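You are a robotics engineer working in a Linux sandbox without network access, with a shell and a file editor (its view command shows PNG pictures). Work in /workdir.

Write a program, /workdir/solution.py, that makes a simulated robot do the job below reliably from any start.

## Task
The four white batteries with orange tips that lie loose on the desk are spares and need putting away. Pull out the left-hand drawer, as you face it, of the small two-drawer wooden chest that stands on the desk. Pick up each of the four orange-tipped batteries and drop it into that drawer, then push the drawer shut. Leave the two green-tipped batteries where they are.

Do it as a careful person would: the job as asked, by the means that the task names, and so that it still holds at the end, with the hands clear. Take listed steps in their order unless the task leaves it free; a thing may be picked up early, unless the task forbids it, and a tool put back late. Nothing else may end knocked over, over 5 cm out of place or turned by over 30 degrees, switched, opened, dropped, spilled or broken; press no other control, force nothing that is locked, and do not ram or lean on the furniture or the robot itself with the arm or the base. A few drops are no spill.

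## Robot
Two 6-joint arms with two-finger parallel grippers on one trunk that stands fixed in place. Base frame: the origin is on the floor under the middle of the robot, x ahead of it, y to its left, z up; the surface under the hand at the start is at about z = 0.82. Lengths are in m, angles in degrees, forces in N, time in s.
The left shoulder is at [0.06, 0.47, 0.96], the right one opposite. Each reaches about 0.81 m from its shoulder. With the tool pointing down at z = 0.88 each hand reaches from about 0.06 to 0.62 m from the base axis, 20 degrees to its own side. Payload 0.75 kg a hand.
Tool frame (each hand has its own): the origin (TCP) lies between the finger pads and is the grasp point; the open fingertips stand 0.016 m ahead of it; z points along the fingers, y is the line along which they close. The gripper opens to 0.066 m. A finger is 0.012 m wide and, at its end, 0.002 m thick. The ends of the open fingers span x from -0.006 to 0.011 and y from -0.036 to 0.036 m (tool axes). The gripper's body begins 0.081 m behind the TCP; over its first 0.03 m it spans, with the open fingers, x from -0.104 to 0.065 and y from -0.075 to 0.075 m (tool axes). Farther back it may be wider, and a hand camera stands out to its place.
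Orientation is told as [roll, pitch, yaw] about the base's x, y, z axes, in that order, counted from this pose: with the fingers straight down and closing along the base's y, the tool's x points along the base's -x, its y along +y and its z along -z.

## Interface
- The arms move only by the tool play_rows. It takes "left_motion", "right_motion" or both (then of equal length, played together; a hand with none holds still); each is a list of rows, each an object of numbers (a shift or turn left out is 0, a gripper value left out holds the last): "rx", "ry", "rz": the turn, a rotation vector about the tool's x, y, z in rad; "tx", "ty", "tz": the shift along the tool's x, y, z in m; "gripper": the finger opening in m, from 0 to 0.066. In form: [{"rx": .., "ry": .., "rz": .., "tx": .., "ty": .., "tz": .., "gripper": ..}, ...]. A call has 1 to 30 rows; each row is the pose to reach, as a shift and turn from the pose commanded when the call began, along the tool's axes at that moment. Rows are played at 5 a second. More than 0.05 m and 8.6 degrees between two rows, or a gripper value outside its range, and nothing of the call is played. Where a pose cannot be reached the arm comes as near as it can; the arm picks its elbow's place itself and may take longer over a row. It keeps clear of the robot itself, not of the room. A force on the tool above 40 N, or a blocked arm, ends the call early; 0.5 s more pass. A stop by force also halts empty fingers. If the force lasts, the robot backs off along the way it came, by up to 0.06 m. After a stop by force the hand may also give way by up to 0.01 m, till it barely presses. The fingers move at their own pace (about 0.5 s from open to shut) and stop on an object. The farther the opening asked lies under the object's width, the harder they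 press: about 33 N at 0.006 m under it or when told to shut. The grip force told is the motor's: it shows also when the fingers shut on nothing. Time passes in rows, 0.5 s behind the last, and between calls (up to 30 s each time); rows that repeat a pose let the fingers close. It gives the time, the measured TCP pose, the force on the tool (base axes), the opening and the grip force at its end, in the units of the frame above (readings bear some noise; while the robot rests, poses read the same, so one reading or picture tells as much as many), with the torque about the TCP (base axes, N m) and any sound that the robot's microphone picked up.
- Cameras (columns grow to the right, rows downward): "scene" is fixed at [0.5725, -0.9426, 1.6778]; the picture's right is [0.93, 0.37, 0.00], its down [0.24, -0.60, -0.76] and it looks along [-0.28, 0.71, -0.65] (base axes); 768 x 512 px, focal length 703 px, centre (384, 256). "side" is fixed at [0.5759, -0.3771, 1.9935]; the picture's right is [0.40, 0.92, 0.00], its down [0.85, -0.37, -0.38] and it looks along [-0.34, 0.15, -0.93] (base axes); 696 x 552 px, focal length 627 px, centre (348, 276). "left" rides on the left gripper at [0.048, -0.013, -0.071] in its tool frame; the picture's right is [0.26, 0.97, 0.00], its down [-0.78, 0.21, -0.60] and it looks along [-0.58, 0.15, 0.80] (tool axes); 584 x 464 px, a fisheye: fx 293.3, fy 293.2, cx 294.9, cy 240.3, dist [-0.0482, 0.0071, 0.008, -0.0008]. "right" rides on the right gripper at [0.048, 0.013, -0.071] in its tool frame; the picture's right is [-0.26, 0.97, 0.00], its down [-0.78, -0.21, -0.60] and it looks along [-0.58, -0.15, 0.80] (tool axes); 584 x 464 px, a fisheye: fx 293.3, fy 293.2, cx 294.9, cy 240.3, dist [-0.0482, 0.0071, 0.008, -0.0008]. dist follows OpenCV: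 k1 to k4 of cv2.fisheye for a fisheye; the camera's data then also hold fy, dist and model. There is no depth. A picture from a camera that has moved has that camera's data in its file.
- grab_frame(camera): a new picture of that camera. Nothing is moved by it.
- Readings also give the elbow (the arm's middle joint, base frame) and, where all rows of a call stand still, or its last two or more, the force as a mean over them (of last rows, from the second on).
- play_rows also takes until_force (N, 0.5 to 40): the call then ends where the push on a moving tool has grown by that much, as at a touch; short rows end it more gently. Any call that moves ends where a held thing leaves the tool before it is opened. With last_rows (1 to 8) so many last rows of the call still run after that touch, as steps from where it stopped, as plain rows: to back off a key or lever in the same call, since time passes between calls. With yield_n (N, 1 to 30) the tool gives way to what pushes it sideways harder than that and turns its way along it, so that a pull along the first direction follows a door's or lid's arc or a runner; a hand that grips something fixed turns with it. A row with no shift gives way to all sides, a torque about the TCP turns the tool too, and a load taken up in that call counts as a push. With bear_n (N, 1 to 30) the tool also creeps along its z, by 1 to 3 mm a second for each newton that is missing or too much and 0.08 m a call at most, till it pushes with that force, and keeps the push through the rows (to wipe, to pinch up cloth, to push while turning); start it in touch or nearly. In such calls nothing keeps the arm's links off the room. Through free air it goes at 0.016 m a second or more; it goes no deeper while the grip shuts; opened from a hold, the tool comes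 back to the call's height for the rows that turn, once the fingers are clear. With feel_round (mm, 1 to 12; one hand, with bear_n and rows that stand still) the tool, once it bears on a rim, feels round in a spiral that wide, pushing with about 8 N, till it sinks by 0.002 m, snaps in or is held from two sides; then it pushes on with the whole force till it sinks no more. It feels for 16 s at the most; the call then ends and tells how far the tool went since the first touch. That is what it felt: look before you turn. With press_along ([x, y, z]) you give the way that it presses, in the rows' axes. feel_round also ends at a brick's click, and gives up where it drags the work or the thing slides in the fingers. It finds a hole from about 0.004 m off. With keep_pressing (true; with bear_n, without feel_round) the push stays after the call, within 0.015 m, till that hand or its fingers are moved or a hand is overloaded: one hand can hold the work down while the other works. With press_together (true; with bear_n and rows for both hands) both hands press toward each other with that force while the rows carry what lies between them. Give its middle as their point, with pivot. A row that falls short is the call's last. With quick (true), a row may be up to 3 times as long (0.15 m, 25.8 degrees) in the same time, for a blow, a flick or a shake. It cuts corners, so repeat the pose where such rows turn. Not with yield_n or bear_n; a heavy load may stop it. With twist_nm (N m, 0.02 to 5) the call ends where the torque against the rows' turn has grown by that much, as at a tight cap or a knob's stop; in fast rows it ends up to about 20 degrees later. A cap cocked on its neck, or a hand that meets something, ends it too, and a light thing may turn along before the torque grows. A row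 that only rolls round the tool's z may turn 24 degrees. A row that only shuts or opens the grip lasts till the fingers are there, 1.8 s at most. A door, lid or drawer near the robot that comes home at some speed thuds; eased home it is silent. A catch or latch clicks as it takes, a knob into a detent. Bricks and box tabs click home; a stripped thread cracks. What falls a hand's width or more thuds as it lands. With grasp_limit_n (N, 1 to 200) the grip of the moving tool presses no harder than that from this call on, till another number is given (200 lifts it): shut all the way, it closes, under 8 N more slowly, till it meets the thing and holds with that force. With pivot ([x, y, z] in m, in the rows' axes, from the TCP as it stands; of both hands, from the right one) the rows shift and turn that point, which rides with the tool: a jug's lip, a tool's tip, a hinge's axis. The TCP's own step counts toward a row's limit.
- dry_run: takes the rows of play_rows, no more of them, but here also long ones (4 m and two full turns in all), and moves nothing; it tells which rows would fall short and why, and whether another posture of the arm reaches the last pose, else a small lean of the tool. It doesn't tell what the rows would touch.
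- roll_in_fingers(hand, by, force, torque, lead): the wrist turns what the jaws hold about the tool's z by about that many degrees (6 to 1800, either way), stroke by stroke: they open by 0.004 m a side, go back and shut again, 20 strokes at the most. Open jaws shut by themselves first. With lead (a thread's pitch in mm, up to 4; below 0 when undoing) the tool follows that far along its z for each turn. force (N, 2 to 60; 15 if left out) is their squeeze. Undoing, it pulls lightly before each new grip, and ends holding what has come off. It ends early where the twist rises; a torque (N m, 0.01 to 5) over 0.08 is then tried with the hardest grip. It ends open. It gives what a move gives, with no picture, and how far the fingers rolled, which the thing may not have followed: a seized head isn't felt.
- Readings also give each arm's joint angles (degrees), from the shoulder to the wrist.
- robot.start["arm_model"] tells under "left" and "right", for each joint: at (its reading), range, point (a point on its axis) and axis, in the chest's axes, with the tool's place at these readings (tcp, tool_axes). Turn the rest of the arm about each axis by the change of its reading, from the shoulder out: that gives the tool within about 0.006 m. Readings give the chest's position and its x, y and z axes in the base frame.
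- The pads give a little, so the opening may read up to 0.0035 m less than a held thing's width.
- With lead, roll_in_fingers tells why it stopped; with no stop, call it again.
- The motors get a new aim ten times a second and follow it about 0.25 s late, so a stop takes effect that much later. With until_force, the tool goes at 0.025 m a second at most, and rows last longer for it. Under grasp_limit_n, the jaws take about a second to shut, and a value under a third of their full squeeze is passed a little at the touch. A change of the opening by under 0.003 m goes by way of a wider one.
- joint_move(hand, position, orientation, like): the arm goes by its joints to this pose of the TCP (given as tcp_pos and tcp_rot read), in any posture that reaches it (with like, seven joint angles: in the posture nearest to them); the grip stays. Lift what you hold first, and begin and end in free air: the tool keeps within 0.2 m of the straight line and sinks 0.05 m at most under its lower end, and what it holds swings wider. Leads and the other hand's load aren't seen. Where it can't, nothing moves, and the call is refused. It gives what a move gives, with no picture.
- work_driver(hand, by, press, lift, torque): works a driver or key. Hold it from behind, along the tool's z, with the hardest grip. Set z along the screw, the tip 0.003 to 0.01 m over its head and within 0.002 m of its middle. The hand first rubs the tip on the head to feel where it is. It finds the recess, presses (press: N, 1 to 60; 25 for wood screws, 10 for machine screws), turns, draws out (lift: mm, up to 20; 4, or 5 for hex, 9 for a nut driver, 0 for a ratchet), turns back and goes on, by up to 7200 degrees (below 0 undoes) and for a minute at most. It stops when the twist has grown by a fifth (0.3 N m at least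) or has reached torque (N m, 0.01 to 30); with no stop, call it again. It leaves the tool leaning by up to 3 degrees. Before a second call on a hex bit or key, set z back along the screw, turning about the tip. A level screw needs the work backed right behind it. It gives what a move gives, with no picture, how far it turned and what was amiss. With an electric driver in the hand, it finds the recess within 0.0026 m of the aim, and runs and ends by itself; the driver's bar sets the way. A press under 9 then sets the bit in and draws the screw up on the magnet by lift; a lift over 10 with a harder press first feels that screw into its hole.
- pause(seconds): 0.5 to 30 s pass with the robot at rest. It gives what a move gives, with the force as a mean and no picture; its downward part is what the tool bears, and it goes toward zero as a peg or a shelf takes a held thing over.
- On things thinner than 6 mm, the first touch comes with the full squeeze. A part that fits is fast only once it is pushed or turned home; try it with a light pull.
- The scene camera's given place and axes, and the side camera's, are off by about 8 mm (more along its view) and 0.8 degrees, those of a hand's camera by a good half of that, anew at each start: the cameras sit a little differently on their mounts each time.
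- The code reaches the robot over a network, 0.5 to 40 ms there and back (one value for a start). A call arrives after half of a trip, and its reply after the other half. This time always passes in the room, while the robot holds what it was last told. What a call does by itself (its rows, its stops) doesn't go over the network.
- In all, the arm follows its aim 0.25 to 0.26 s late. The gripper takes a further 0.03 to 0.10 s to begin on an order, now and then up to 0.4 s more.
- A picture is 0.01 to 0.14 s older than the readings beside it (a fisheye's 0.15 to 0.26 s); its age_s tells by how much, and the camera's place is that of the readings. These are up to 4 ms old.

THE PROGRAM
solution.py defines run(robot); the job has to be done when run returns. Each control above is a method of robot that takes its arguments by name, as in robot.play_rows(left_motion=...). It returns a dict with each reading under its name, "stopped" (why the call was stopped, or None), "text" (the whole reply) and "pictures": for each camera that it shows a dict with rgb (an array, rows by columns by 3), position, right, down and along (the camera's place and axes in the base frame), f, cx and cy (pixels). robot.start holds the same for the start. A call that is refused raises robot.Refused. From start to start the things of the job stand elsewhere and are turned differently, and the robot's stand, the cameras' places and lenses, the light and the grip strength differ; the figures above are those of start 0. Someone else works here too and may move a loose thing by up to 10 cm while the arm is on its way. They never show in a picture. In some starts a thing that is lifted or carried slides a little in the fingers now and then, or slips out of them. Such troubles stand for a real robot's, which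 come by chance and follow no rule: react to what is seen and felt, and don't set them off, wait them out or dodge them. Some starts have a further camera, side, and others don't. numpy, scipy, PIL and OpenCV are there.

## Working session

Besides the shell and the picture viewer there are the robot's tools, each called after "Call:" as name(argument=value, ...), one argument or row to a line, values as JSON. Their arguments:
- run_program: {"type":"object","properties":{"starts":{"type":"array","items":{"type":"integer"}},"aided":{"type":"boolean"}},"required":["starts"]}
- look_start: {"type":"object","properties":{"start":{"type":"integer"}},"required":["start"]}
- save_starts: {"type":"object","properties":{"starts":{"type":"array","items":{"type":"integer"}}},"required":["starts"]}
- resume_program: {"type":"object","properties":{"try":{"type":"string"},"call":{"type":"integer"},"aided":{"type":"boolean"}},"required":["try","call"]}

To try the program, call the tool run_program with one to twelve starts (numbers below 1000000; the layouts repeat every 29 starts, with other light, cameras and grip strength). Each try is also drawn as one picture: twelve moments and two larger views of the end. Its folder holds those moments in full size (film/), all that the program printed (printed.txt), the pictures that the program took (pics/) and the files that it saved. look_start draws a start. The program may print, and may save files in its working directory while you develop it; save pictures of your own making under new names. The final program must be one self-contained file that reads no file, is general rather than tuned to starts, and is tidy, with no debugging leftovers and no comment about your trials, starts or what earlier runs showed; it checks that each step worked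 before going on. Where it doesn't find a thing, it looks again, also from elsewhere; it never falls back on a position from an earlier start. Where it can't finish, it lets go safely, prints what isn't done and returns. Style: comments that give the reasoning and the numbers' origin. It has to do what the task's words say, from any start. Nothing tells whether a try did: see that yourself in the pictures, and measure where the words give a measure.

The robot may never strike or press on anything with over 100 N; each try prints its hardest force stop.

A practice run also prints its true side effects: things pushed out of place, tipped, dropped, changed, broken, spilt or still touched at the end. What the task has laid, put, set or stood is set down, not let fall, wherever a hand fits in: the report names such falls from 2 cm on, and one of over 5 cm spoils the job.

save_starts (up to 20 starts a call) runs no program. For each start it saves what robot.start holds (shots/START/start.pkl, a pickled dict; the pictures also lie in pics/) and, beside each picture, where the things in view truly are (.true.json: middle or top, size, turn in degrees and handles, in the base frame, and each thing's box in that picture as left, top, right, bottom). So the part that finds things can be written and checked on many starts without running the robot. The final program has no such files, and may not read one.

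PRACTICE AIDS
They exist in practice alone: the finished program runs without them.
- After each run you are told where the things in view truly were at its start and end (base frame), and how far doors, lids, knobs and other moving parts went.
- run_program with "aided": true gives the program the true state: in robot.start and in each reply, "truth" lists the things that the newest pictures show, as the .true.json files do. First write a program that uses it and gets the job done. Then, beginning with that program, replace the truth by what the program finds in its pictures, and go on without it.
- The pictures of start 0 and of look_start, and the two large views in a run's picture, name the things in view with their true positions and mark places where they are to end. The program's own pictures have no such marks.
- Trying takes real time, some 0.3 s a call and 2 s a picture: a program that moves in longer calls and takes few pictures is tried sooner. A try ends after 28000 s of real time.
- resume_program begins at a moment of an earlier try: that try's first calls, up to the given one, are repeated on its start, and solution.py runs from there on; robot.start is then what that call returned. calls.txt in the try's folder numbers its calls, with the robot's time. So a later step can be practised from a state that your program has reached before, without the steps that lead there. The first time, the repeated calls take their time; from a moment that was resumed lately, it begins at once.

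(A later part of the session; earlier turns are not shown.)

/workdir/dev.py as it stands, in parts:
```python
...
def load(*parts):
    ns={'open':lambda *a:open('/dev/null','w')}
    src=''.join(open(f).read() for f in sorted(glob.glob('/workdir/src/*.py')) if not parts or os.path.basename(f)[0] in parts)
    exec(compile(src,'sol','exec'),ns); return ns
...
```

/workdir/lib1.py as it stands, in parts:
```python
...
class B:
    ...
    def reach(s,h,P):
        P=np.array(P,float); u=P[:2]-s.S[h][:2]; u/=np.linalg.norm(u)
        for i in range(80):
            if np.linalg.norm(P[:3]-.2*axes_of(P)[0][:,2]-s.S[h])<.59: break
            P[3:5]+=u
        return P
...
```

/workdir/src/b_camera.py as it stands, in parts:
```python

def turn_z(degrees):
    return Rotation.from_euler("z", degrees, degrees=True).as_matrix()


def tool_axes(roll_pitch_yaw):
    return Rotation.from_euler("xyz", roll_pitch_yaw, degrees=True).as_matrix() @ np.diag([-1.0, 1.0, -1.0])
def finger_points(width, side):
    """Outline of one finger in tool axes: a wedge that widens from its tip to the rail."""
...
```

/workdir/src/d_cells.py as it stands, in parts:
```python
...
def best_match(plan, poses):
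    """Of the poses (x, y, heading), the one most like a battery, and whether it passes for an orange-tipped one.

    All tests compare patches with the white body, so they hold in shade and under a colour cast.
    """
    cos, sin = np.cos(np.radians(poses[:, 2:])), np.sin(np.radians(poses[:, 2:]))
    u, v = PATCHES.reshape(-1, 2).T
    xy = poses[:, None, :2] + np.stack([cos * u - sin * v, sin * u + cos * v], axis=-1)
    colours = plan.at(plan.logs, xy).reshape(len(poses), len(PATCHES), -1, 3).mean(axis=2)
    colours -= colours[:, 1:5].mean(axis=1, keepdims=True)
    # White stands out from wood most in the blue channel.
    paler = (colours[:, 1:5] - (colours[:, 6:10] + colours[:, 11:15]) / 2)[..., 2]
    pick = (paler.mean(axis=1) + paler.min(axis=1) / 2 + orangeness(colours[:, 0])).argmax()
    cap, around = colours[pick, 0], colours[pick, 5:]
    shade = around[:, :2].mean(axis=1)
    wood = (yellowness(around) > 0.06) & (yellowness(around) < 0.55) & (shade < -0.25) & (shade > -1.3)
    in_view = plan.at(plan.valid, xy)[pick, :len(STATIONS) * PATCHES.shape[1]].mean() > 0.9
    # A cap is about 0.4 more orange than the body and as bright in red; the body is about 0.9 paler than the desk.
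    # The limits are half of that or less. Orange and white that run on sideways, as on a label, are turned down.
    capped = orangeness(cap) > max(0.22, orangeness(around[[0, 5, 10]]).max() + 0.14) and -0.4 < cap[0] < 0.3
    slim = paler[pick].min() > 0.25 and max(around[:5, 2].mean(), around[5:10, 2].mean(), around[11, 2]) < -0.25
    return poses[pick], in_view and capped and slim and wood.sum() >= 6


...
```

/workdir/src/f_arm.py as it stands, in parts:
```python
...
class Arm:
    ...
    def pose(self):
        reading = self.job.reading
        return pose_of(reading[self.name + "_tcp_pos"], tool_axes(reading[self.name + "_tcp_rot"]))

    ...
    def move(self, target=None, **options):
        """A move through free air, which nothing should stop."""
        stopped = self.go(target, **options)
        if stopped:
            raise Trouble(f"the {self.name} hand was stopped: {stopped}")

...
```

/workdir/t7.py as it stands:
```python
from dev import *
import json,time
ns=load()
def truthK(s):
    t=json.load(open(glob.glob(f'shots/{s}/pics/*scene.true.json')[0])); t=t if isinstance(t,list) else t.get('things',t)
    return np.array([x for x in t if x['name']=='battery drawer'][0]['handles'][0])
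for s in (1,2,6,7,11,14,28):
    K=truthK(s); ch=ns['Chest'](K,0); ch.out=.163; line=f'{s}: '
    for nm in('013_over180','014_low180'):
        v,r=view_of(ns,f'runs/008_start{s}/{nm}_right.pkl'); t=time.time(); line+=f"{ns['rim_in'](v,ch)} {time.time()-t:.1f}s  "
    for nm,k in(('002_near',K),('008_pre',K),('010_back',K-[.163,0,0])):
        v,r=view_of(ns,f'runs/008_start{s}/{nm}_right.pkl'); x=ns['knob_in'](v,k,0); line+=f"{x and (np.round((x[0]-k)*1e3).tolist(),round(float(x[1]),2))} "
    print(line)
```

View /workdir/start0/pics/000_scene.png

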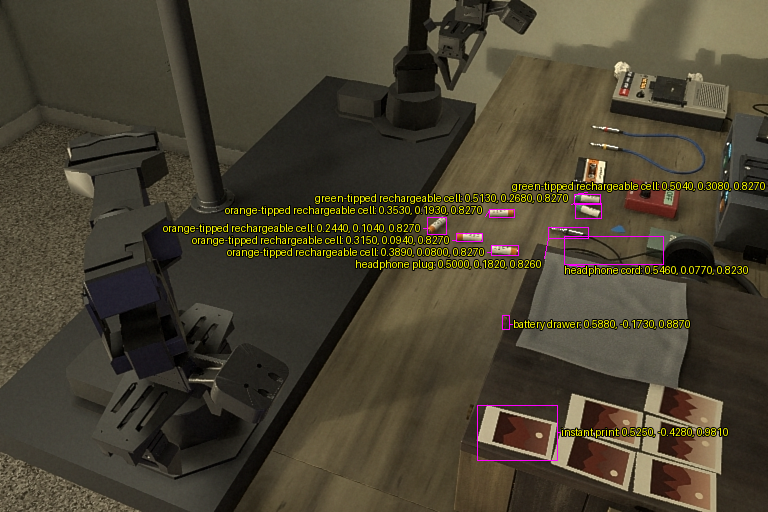

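```bash
cd /workdir && time python3 t9.py 2>&1 | tail -32; sed -n 120,400p runs/010_start1/log.txt | cut -c1-200 | tail -42
```

```text
2 [array([-0.002,  0.002,  0.   ]), array([ 0.  ,  0.  , -0.02])]
6 [array([ 0.006,  0.   , -0.004]), array([ 0.006,  0.   , -0.012])]
7 [array([ 0.006, -0.01 , -0.008]), array([ 0.006, -0.01 , -0.024])]
11 [array([-0.006,  0.012, -0.008]), array([-0.004,  0.01 , -0.016])]
14 [array([ 0.008, -0.008,  0.008]), array([ 0.01 , -0.008,  0.   ])]
28 [array([ 0.008, -0.014,  0.004]), array([ 0.008, -0.012, -0.004])]
orange alone capR palemin fl1 fl2 endcap endtail wood ptpbody bodyorange aroundorange ptp1 ptp2
675
[[ 0.23  0.14 -0.33  0.28 -2.32 -2.01 -2.53 -3.29  6.    0.01 -0.    0.05  0.01  0.02]
 [ 0.29  0.19 -0.28  0.51 -1.37 -1.35 -1.48 -1.57  8.    0.02 -0.    0.06  0.02  0.03]
 [ 0.33  0.23 -0.21  0.59 -1.21 -1.21 -1.14 -1.26 11.    0.03 -0.    0.07  0.04  0.04]
 [ 0.42  0.33 -0.07  0.86 -0.88 -0.9  -0.82 -0.83 12.    0.07  0.01  0.1   0.13  0.12]
 [ 0.47  0.38  0.01  1.1  -0.57 -0.64 -0.56 -0.59 12.    0.18  0.03  0.17  0.41  0.44]
 [ 0.49  0.4   0.06  1.19 -0.39 -0.53 -0.39 -0.5  12.    0.38  0.07  0.23  0.69  0.77]
 [ 0.5   0.41  0.09  1.75 -0.36 -0.42 -0.32 -0.43 12.    0.84  0.13  0.37  4.17  1.18]]
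[ 0.33  0.16  0.03  0.55 -0.94 -0.72 -0.78 -0.79  9.    0.38  0.05  0.34  1.18  0.41] 246.pkl [  0.45   0.48 126.  ]
[ 0.36  0.25 -0.02  0.25 -0.73 -0.64 -0.69 -0.81  9.    0.49  0.09  0.3   1.13  0.67] 259.pkl [  0.45   0.48 132.  ]
[ 0.33  0.16  0.01  0.57 -0.92 -0.72 -0.77 -0.79  9.    0.35  0.06  0.34  1.16  0.39] 283.pkl [  0.46   0.48 126.  ]
[ 0.35  0.22  0.16  0.38 -0.86 -0.58 -0.88 -0.91  7.    0.44  0.07  0.37  1.13  0.69] 285.pkl [  0.48   0.47 132.  ]
[ 0.33  0.16 -0.04  0.53 -0.91 -0.76 -0.75 -0.78  9.    0.41  0.06  0.33  1.23  0.38] 296.pkl [  0.45   0.48 126.  ]
[ 0.4   0.23 -0.07  0.54 -0.66 -0.94 -1.89 -0.88  6.    0.42  0.04  0.38  0.89  1.15] 309.pkl [  0.48   0.44 252.  ]
[ 0.31  0.17 -0.08  0.63 -0.7  -0.85 -2.01 -0.7   9.    0.27  0.01  0.33  0.79  0.9 ] 311.pkl [  0.48   0.45 258.  ]
[ 0.32  0.19 -0.14  0.45 -0.7  -0.7  -0.69 -0.82  9.    0.38  0.05  0.27  0.9   0.55] 313.pkl [  0.47   0.48 132.  ]
[ 0.34  0.26 -0.04  0.25 -0.76 -0.62 -0.67 -0.84  8.    0.46  0.1   0.29  1.24  0.69] 320.pkl [  0.45   0.48 132.  ]
[ 0.31  0.19 -0.08  0.64 -0.68 -0.96 -2.07 -0.66  9.    0.23  0.02  0.31  0.82  0.93] 324.pkl [  0.48   0.45 258.  ]
[ 0.33  0.28  0.21  0.36 -0.39 -0.74 -0.81 -0.29  6.    0.4   0.05  0.11  0.45  0.64] 3side [  0.79   0.46 246.  ]
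[ 0.3   0.21 -0.32  0.34 -0.78 -0.72 -0.82 -1.04  9.    0.41  0.07  0.29  1.22  1.04] 9scene [  0.53   0.47 126.  ]
[ 0.34  0.2  -0.05  0.83 -0.82 -1.19 -1.74 -0.72  7.    0.38  0.05  0.37  0.71  1.23] start14/005_high_left.pkl [  0.46   0.36 252.  ]
[ 0.43  0.27  0.21  0.31 -1.2  -0.4  -0.65 -0.67  6.    1.1   0.11  0.16  0.49  1.39] 18side [  0.5    0.47 138.  ]
[ 0.34  0.15 -0.18  0.51 -1.02 -0.77 -0.89 -0.71  6.    0.3   0.09  0.37  1.02  0.91] 22scene [  0.5    0.44 120.  ]
[ 0.35  0.23 -0.32  0.57 -0.84 -0.82 -0.85 -0.94  9.    0.38  0.04  0.34  1.18  0.94] 25scene [  0.55   0.46 126.  ]
36
grasp (array([ 0.304,  0.3  ,  0.836,  0.   ,  0.   , 58.   ]), (np.float64(0.0), np.float64(0.0), np.float64(0.14400000000000016), np.float64(50.0)))
#223 t=374.5 l [0.304, 0.3, 0.89, 1.019, -0.634, 58.1] err [0.0, -0.0, 9.0] F [2.0, -0.2, 6.1] w 0.0499   
#224 picture
sight [0.304, 0.3, 58.0] [[0.308, 0.308, 58.0]]
miss [-0.0089, 0.0007, 0.0536]
#225 t=375.5 l [0.308, 0.306, 0.882, 0.255, -0.158, 58.2] err [-0.0, -1.0, 1.0] F [0.6, -1.8, 7.2] w 0.0499   
#226 picture
sight [0.308, 0.308, 58.0] [[0.31, 0.308, 58.0]]
miss [-0.0028, -0.001, 0.0462]
#227 t=379.9 l [0.31, 0.309, 0.852, 0.0, 0.0, 58.2] err [0.0, 1.0, -20.0] F [1.8, -1.4, 7.7] w 0.0499 {'bear_n': 3}  
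#228 t=381.3 l [0.31, 0.309, 0.851, -0.17, 0.105, 58.2] err [-0.0, 0.0, -1.0] F [-3.6, 1.6, 1.9] w 0.0   
#229 t=383.1 l [0.31, 0.309, 0.85, -0.255, 0.158, 58.3] err [0.0, 0.0, -1.0] F [0.6, -1.4, 3.5] w 0.0503   
#230 t=384.0 l [0.307, 0.312, 0.886, -1.361, 0.841, 58.3] err [-3.0, 3.0, -9.0] F [0.1, -0.6, -9.8] w 0.0503   
TROUBLE the fingers missed a battery
next [0.3102, 0.3083, 58.0] left 0.144 50.0
#231 t=385.6 l [0.309, 0.312, 1.027, -1.364, 0.836, 58.5] err [2.0, -1.0, -3.0] F [1.6, 0.3, -7.1] w 0.0503   
#232 t=388.4 l [0.238, 0.098, 1.07, 0.966, -0.257, -14.9] err [-4.0, 2.0, 10.0] F [-6.6, 14.7, -9.2] w 0.0659   
#233 picture
spot 84.64 [0.2473, 0.0768, 71.0839] 0.07105069
#234 t=393.0 l [0.312, 0.304, 1.025, -0.95, 0.37, 57.398] err [2.0, -4.0, -5.0] F [10.2, -7.9, 5.3] w 0.0659   
#235 picture
sight [0.31, 0.308, 58.0] [[0.307, 0.296, 58.0]]
grasp (array([ 0.307,  0.296,  0.836,  0.   ,  0.   , 58.   ]), (np.float64(0.0), np.float64(0.0), np.float64(0.14400000000000016), np.float64(50.0)))
#236 t=394.9 l [0.309, 0.296, 0.889, 0.945, -0.942, 58.103] err [2.0, 1.0, 8.0] F [2.2, -1.2, 6.6] w 0.0499   
#237 picture
sight [0.307, 0.296, 58.0] [[0.312, 0.304, 58.0]]
miss [-0.0084, 0.0015, 0.0528]
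#238 t=395.9 l [0.312, 0.303, 0.88, 0.053, 0.085, 58.2] err [-1.0, -2.0, -1.0] F [-2.0, -0.2, 4.9] w 0.0499   
#239 picture
sight [0.312, 0.304, 58.0] [[0.314, 0.306, 58.0]]
miss [-0.0037, 0.0001, 0.0442]
#240 t=400.4 l [0.315, 0.306, 0.851, 0.138, 0.032, 58.2] err [1.0, -0.0, -19.0] F [0.7, -1.5, 7.5] w 0.0499 {'bear_n': 3}  
#241 t=401.9 l [0.315, 0.306, 0.85, 0.308, -0.073, 58.2] err [-0.0, 0.0, -1.0] F [-0.7, 0.8, 5.3] w 0.0   
#242 t=403.3 l [0.315, 0.306, 0.85, 0.223, -0.02, 58.2] err [-0.0, 0.0, -0.0] F [-3.4, 2.0, 2.3] w 0.0499   
#243 t=404.2 l [0.31, 0.31, 0.884, -1.339, 1.066, 58.203] err [-5.0, 4.0, -11.0] F [-1.1, 0.1, -8.6] w 0.0499   
TROUBLE the fingers missed a battery
next [0.3136, 0.306, 58.0] left 0.144 50.0
#244 t=405.8 l [0.311, 0.31, 1.03, -1.341, 1.063, 58.303] err [1.0, 0.0, -0.0] F [1.3, -0.5, -7.8] w 0.0499   
#245 t=408.5 l [0.24, 0.098, 1.068, 1.5, -0.592, -14.403] err [-2.0, 1.0, 8.0] F [-6.2, 14.6, -9.5] w 0.0659   
#246 picture
spot 84.2025 [0.2473, 0.0768, 71.0839] 0.069125004
#247 t=413.1 l [0.317, 0.304, 1.026, -1.086, 0.348, 56.997] err [3.0, -2.0, -4.0] F [11.6, -7.2, 5.4] w 0.0659   
real	1m4.786s
user	1m3.208s
sys	0m3.155s
```

```bash
cd /workdir && cat t6.py; tail -22 runs/010_start1/log.txt | cut -c1-220; head -c 1500 runs/010_start1/printed.txt | tail -3
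```

```text
from dev import *
import json,time
ns=load('a','b','d','e')
st=pickle.load(open('shots/0/start.pkl','rb')); print(st['arm_model']['right']['range'])
def truth(s):
    T={}
    for f in glob.glob(f'shots/{s}/pics/*.true.json'):
        t=json.load(open(f)); t=t if isinstance(t,list) else t['things']
        for x in t:
            if 'orange-tipped' in x['name']: T[tuple(x['centre'])]=x
            if x['name']=='battery drawer': K=np.array(x['handles'][0])
    return K,list(T.values())
SH={'L':np.array([.06,.47,.96]),'R':np.array([.06,-.47,.96])}
rows=[]; t=time.time()
for s in range(29):
    K,cells=truth(s); ch=ns['Chest'](K,0)
    for c in cells:
        cell=np.r_[c['centre'][:2],c['yaw']+90]; r=[]
        for out in(.165,0):
            for h in 'RL':
                p=ns['plan_grasp'](SH[h],cell,ch,out); r+=[-1,-99] if p is None else [p.room*1e3,p.merit]
        rows.append([s,*(ch.local(np.r_[cell[:2],0])[:2]*1e3),cell[2],*r])
A=np.array(rows); np.set_printoptions(precision=0,suppress=True,linewidth=150); print((time.time()-t)/464)
for th in(20,25,30,35,40):
    R=A[:,4]>th; L=A[:,6]>th; print(th,'right',R.sum(),'relay',(~R&L).sum(),'premove',(~R&~L).sum(),'max/start',np.bincount(A[~R&~L,0].astype(int)).max(),'shut fails',((A[:,8]<=th)&(A[:,10]<=th)).sum())
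print(A[(A[:,8]<45)&(A[:,10]<45)])

#325 t=537.2 l [0.336, 0.285, 0.861, 0.0, 0.0, 57.8] err [-1.0, -2.0, -19.0] F [2.4, -2.8, 6.9] w 0.0499 {'bear_n': 3}  
#326 t=538.6 l [0.336, 0.286, 0.86, 0.076, 0.307, 57.7] err [-1.0, 1.0, -1.0] F [2.9, -1.0, 5.4] w 0.0   
#327 t=540.1 l [0.335, 0.286, 0.859, -0.138, -0.031, 57.7] err [-0.0, -0.0, -0.0] F [-3.3, 0.7, 2.7] w 0.0499   
#328 t=541.1 l [0.332, 0.289, 0.892, -1.606, 1.015, 57.7] err [-4.0, 3.0, -12.0] F [-0.4, 0.4, -9.6] w 0.0499   
TROUBLE the fingers missed a battery
#329 t=542.4 l [0.333, 0.289, 1.031, -1.523, 0.959, 57.8] err [1.0, 0.0, 1.0] F [0.9, -1.6, -6.8] w 0.0499   
#330 t=544.6 l [0.279, 0.47, 1.118, 0.398, -1.201, -0.104] err [-1.0, 0.0, -2.0] F [0.9, -0.4, -7.9] w 0.0659   
#331 t=547.3 r [0.202, -0.126, 1.026, 50.216, -0.51, 0.75] err [-0.0, -2.0, -4.0] F [1.3, -13.2, -4.1] w 0.0659   
#332 t=548.5 r [0.201, -0.118, 0.966, 49.903, 0.844, -0.042] err [-1.0, 5.0, 4.0] F [-2.0, 2.9, 6.0] w 0.0659   
#333 picture
knob (array([ 0.27446614, -0.1194131 ,  0.88924794]), np.float64(0.2903225806451613))
#334 t=549.7 r [0.242, -0.12, 0.918, 50.199, 0.289, 0.247] err [2.0, -1.0, 0.0] F [-1.4, 3.1, 6.5] w 0.0659   
#335 picture
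knob (array([ 0.27456596, -0.12231418,  0.89011455]), np.float64(0.28))
#336 t=551.2 r [0.27, -0.123, 0.892, 50.0, 0.034, 0.207] err [-1.0, -1.0, -0.0] F [-1.2, 2.2, 5.7] w 0.0659   
#337 t=554.5 r [0.404, -0.124, 0.889, 49.502, -0.363, 0.177] err [-4.0, -2.0, -4.0] F [-8.6, -11.6, 2.7] w 0.0659   
#338 t=560.0 r [0.442, -0.12, 0.887, 49.1, -0.174, -0.463] err [-15.0, 4.0, -2.0] F [3.2, 8.3, 2.7] w 0.0659 {'until_force': 15} stopped in row 25 (right hand): the force on the tool changed by as much as was asked; the 
shut stopped in row 25 (right hand): the force on the tool changed by as much as was asked; the commanded pose now lies on the row's line, as far along as the tool got -0.0046
#339 t=561.1 r [0.442, -0.12, 0.886, 49.2, -0.172, -0.2] err [-0.0, -0.0, -0.0] F [0.0, 4.0, 2.7] w 0.0659   
#340 t=562.1 r [0.41, -0.121, 0.906, 49.126, -0.838, 0.841] err [2.0, -1.0, -10.0] F [7.8, 13.9, -5.4] w 0.0659   
#341 t=563.5 r [0.408, -0.124, 1.024, 48.767, -1.268, 1.406] err [-2.0, -3.0, -6.0] F [-1.1, 0.0, -8.7] w 0.0659   
#342 t=566.0 r [0.276, -0.472, 1.12, 0.304, 2.299, -0.094] err [-4.0, -2.0, -0.0] F [-0.1, 0.5, -8.6] w 0.0659   
Trying again: the fingers missed a battery
Trying again: the fingers missed a battery
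stored 2 t 566.0 calls 342
```

```bash
cd /workdir && cp -r src tmp/src_v1 && cat > src/a_head.py <<'EOF'
"""Put the four orange-tipped batteries into the left-hand drawer of the small chest, and shut it.

The arms' readings can be 2 cm and some degrees off, so nothing is gripped on a far camera's word: the knob and each
battery are lined up in the camera of the hand that takes them, where those errors cancel, and depth is found by
touch. The right hand works the drawer and fills it. The left hand lays far batteries where the right can take them.

A battery is (x, y, heading of its cap). A hand's pose is (x, y, z, lean towards x, lean towards y, yaw).
Lengths are in m and angles in degrees.
"""
import collections
import itertools

import cv2
import numpy as np
from scipy.optimize import least_squares
from scipy.spatial.transform import Rotation

WANTED = 4
UP = np.array([0.0, 0.0, 1.0])

# From the robot's description.
DESK = 0.82
WIDE = 0.066  # the fingers' full opening
TOUCH = DESK + 0.016  # the grasp point's height with the fingertips on the desk
LINK = 0.303  # the upper arm's length, and the forearm's
HAND_LENGTH = 0.2  # from the wrist to the grasp point

# The measures of the things. The chest's own frame starts on the floor under the middle of the shut left drawer's
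# front, with x into the chest and y to the left. The batteries are AA cells, 50 mm by 14 mm.
KNOB = np.array([-0.0155, 0.0, 0.897])
KNOB_RADIUS = 0.010
DRAWER_PITCH = 0.185  # from one knob to the other
TRAVEL = 0.165  # how far a drawer comes out
RIM = 0.943  # the top of a drawer's walls; its floor is at 0.856
CHEST_TOP = 0.986
CELL_HEIGHT = DESK + 0.007

# How the hands move.
REACH = 0.575  # shoulder to wrist; with the elbow bent less than these 37 degrees, friction rules the forearm
AMPLE = 0.05  # room that no error of the arm and the cameras together can use up
TRANSIT = CHEST_TOP + 0.06  # a height at which the fingertips pass over everything
HOVER = 0.045  # the last look is from this far back: close, yet clear of the thing with the height 2 cm off
DROP_HEIGHT = 0.90  # the fingertips 3 cm over the drawer's floor, and the gripper's rail 3 cm over its rim
KNOB_LEAN = 50  # at the knob, a lean at which the gripper's body clears both the desk and the chest


def distance(a, b):
    return float(np.hypot(a[0] - b[0], a[1] - b[1]))


def wrapped(degrees):
    return (degrees + 180) % 360 - 180


def direction(degrees):
    return np.array([np.cos(np.radians(degrees)), np.sin(np.radians(degrees))])


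def heading(vector):
    return np.degrees(np.arctan2(vector[..., 1], vector[..., 0]))


def turn_z(degrees):
    return Rotation.from_euler("z", degrees, degrees=True).as_matrix()
EOF
python3 - <<'EOF'
import re
p='/workdir/src/b_camera.py'; s=open(p).read()
s=s.replace('''

def turn_z(degrees):
    return Rotation.from_euler("z", degrees, degrees=True).as_matrix()
''','',1)
open(p,'w').write(s)
p='/workdir/src/d_cells.py'; s=open(p).read()
s=s.replace('''    return poses[pick], in_view and capped and slim and wood.sum() >= 6''','''    # A battery is evenly white and has even desk along one side at least; print on a label is patchy.
    even = np.ptp(colours[pick, 1:5, 2]) + min(np.ptp(around[:5, 2]), np.ptp(around[5:10, 2])) < 0.65
    return poses[pick], in_view and capped and slim and even and wood.sum() >= 6''')
open(p,'w').write(s)
EOF
cat > src/e_plan.py <<'EOF'


def axes_of(poses):
    """Tool axes for poses: the hand is yawed about the vertical, then leaned."""
    poses = np.atleast_2d(poses)
    lean = Rotation.from_rotvec(np.c_[poses[:, 4], -poses[:, 3], np.zeros(len(poses))], degrees=True)
    return (lean * Rotation.from_euler("z", poses[:, 5:], degrees=True)).as_matrix() @ np.diag([-1.0, 1.0, -1.0])


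def pose_of(tcp, axes):
    z = axes[:, 2]
    lean = direction(heading(z)) * np.degrees(np.arccos(np.clip(-z[2], -1, 1)))
    closing = axes_of(np.r_[tcp, lean, 0])[0].T @ axes[:, 1]
    return np.r_[tcp, lean, np.degrees(np.arctan2(closing[0], closing[1]))]


def backed(poses, length):
    """Poses drawn back along the fingers."""
    poses = np.array(poses, float)
    poses[..., :3] -= length * axes_of(poses)[:, :, 2].reshape(poses[..., :3].shape)
    return poses


def at_height(pose, z):
    return np.r_[pose[:2], z, pose[3:]]


def box_edges(low, high):
    grid = np.array(list(itertools.product(*(np.linspace(a, b, int((b - a) / 0.02) + 2) for a, b in zip(low, high)))))
    return grid[(np.isclose(grid, low) | np.isclose(grid, high)).sum(axis=1) >= 2]


# The gripper's body in tool axes: the rail, the bracket behind it, the camera and the wrist.
BODY = np.vstack([box_edges((-0.02, -0.075, -0.097), (0.02, 0.075, -0.072)),
                  box_edges((-0.112, -0.023, -0.133), (-0.02, 0.023, -0.091)),
                  box_edges((0.02, -0.026, -0.093), (0.065, 0.026, -0.070)),
                  box_edges((-0.035, -0.03, -0.22), (0.03, 0.03, -0.097))])


def hand_points(poses, width):
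    """Points of the gripper's body, then of its fingers, in the base frame, for each pose."""
    hand = np.vstack([BODY, finger_points(width, 1), finger_points(width, -1)])
    return poses[:, None, :3] + hand @ axes_of(poses).transpose(0, 2, 1)


class Chest:
    """Where the chest stands (its left knob when shut, and its heading) and how far that drawer is out."""

    def __init__(self, knob, yaw, out=0.0):
        self.origin = np.r_[knob[:2] - KNOB[0] * direction(yaw), 0]
        self.yaw, self.out = yaw, out

    def point(self, x, y, z=0.0):
        return self.origin + turn_z(self.yaw) @ [x, y, z]

    def room(self, points, out):
        """Distance of points from the carcass, the two knobs, and the front and box of a drawer so far out."""
        boxes = np.array([((0, -0.288, DESK), (0.46, 0.103, CHEST_TOP)),
                          ((-0.02, -0.195, 0.887), (0, -0.175, 0.907)),
                          ((-out - 0.02, -0.01, 0.887), (-out, 0.01, 0.907)),
                          ((-out, -0.084, DESK), (0.015 - out, 0.084, 0.959)),
                          ((-out, -0.0665, DESK), (0, 0.0665, RIM))])
        local = (points - self.origin) @ turn_z(self.yaw)
        return np.min([np.linalg.norm(local - np.clip(local, low, high), axis=-1) for low, high in boxes], axis=0)

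    def hides(self, cell, eye):
        """Whether the line of sight to a place on the desk ends on the chest or in its drawer instead."""
        place = np.r_[cell[:2], CELL_HEIGHT]
        shares = (np.array([0.863, CHEST_TOP - 0.02]) - CELL_HEIGHT) / (eye[2] - CELL_HEIGHT)
        return self.room(place + np.outer(shares, eye - place), self.out).min() == 0


def twist(forearm, axes):
    """The last joint's angle: from the wrist's hinge to the line along which the fingers close."""
    hinge = np.cross(forearm, axes[:, :, 2])
    return np.degrees(np.arctan2((hinge * axes[:, :, 0]).sum(axis=1), (hinge * axes[:, :, 1]).sum(axis=1)))


def posture(shoulder, poses):
    """For each pose: whether the arm reaches it well inside its joints' ranges, and points along its forearm."""
    axes = axes_of(poses)
    wrist = poses[:, :3] - HAND_LENGTH * axes[:, :, 2] - shoulder
    span, level = np.linalg.norm(wrist, axis=1), np.linalg.norm(wrist[:, :2], axis=1)
    rise = np.arctan2(wrist[:, 2], level) + np.arccos(np.minimum(span / (2 * LINK), 1))
    elbow = LINK * np.c_[wrist[:, :2] / level[:, None] * np.cos(rise)[:, None], np.sin(rise)]
    bend = np.degrees(np.arccos(np.clip(((wrist - elbow) * axes[:, :, 2]).sum(axis=1) / LINK, -1, 1)))
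    fine = (span < REACH) & (bend > 20) & (bend < 115) & (abs(twist(wrist - elbow, axes)) < 165)
    return fine, shoulder + elbow[:, None] + (wrist - elbow)[:, None] * np.linspace(0, 1, 7)[:, None]


Grasp = collections.namedtuple("Grasp", "pose slide skew tilt room merit")


def plan_grasp(shoulder, cell, chest, out, thorough=True, best_tilt=0, shunned=()):
    """The best way to grip (or lay down) a battery with the drawer so far out; None if it is out of reach.

    A tilt along the battery keeps both fingertips on the desk, so it may go far. A lean across it lifts one of them,
    which at 18 degrees only just gets down to the battery's widest part. In a tight corner the grip may also sit
    1 cm off the middle (slide) and a little askew. Poses like the shunned ones are taken only for want of others.
    """
    spread = (-1, 0, 1) if thorough else (0,)
    choices = itertools.product((0, 180), spread, spread, range(-36, 37, 6), range(-18, 19, 6))
    flip, slide, skew, tilt, side = (np.array(list(choices)) * [1, 0.01, 14, 1, 1]).T
    poses = np.c_[cell[:2] + np.outer(slide, direction(cell[2])), np.full(len(flip), TOUCH),
                  (tilt * direction(cell[2] + flip) + side * direction(cell[2] + flip + 90)).T, cell[2] + flip + skew]
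    stages = (poses, backed(poses, HOVER))
    postures = [posture(shoulder, stage) for stage in stages]
    fine = postures[0][0] & postures[1][0]
    if not fine.any():
        return None
    room = np.where(fine, AMPLE, -1.0)
    for stage, (_, forearm) in zip(stages, postures):
        points = hand_points(stage[fine], 0.05)
        # Height over flat things on the desk counts double, as the fingertips on the desk fix it well.
        over_desk = 2 * (points[:, :len(BODY), 2].min(axis=1) - DESK - 0.014)
        room[fine] = np.min([room[fine], over_desk, chest.room(points, out).min(axis=1),
                             chest.room(forearm[fine], out).min(axis=1) - 0.04], axis=0)
    # One point of merit for each millimetre of room, so a plain grip in the open has 50; oddities cost 5 to 20 each.
    merit = 1000 * room - ((tilt - best_tilt)**2 + 6 * side**2 + 4 * skew**2) / 100 - 500 * abs(slide)
    for other in shunned:
        merit -= 12 * (distance(cell, other) < 0.05) * (abs(wrapped(poses[:, 5] - other[5])) < 45)
    pick = merit.argmax()
    return Grasp(poses[pick], slide[pick], skew[pick], tilt[pick], room[pick], merit[pick])
EOF
cat > t6.py <<'EOF'
from dev import *
import json,time,sys
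ns=load('a','b','d','e')
def truth(s):
    T={}
    for f in glob.glob(f'shots/{s}/pics/*.true.json'):
        t=json.load(open(f)); t=t if isinstance(t,list) else t['things']
        for x in t:
            if 'orange-tipped' in x['name']: T[tuple(x['centre'])]=x
            if x['name']=='battery drawer': K=np.array(x['handles'][0])
    return K,list(T.values())
SH={'L':np.array([.06,.47,.96]),'R':np.array([.06,-.47,.96])}
rows=[]; t=time.time()
for s in range(29):
    K,cells=truth(s); ch=ns['Chest'](K,0)
    for c in cells:
        cell=np.r_[c['centre'][:2],c['yaw']+90]; r=[]
        for out in(.165,0):
            for h in 'RL':
                p=ns['plan_grasp'](SH[h],cell,ch,out); r+=[-1,-99] if p is None else [p.room*1e3,p.merit]
        rows.append([s,*((cell[:2]-ch.origin[:2])*1e3),cell[2],*r])
A=np.array(rows); np.set_printoptions(precision=0,suppress=True,linewidth=150); print((time.time()-t)/464)
for th in(25,30,35,40,45):
    R=A[:,5]>th; L=A[:,7]>th; print(th,'right',R.sum(),'relay',(~R&L).sum(),'premove',(~R&~L).sum(),'max/start',np.bincount(A[~R&~L,0].astype(int)).max(),'shut fails',((A[:,9]<=th)&(A[:,11]<=th)).sum())
print(A[(A[:,5]<38)&(A[:,7]<38)])
EOF
python3 t6.py
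```

```text
0.08519395569275165
25 right 42 relay 63 premove 11 max/start 2 shut fails 1
30 right 40 relay 61 premove 15 max/start 2 shut fails 2
35 right 36 relay 63 premove 17 max/start 2 shut fails 3
40 right 29 relay 64 premove 23 max/start 2 shut fails 4
45 right 18 relay 72 premove 26 max/start 2 shut fails 7
[[   5. -143.  115.  -45.    0.   -1.    0.    0.   50.   49.   50.   50.]
 [   6. -210.  147.  166.   50.   37.   50.   37.   50.   50.   50.   50.]
 [   6.  -43.  158.  241.   26.    4.   40.   27.   26.    4.   40.   27.]
 [   7. -100.  163.   -4.    0.  -14.   36.   27.   50.   36.   50.   50.]
 [   8.  -79.  161.  176.   27.   24.   36.   27.   50.   47.   50.   47.]
 [  10. -117.  161.  208.   26.   24.   50.   35.   50.   50.   50.   50.]
 [  11.  -62.  152.  -90.   30.   23.   48.   38.   39.   32.   50.   42.]
 [  12. -221.  125.  164.   50.   36.   50.   36.   50.   50.   50.   50.]
 [  13.  -95.  145.  -69.    0.   -5.   48.   35.   47.   38.   50.   50.]
 [  14. -148.  130.  -44.   24.   12.   24.   12.   50.   50.   50.   50.]
 [  15. -113.  121.  260.    0.   -0.   34.   18.   48.   45.   48.   45.]
 [  16. -206.  120.  257.   25.   14.   30.   20.   50.   50.   50.   50.]
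 [  16. -124.  133.  179.    0.    0.    0.   -1.   50.   50.   50.   49.]
 [  18. -167.  133.  196.    0.    0.    0.    0.   50.   50.   50.   50.]
 [  19. -138.  119.  165.    0.   -0.    0.   -0.   50.   50.   50.   50.]
 [  19.  -33.  164.  139.   -1.  -99.   44.   33.   -1.  -99.   44.   33.]
 [  20. -106.  118.  227.    0.    0.   18.    7.   50.   47.   50.   46.]
 [  21.  -85.  134.  -74.   20.   12.   45.   31.   48.   44.   50.   45.]
 [  24.  -48.  179.  196.   35.   30.   -1.  -99.   50.   37.   -1.  -99.]
 [  25.  -41.  131.  162.    0.  -14.   14.   -1.   37.   15.   37.   23.]
 [  25. -104.  133.  228.    0.   -1.   30.   22.   50.   47.   47.   44.]
 [  26. -198.  126.   64.   12.    5.   29.   17.   50.   50.   50.   50.]]
```

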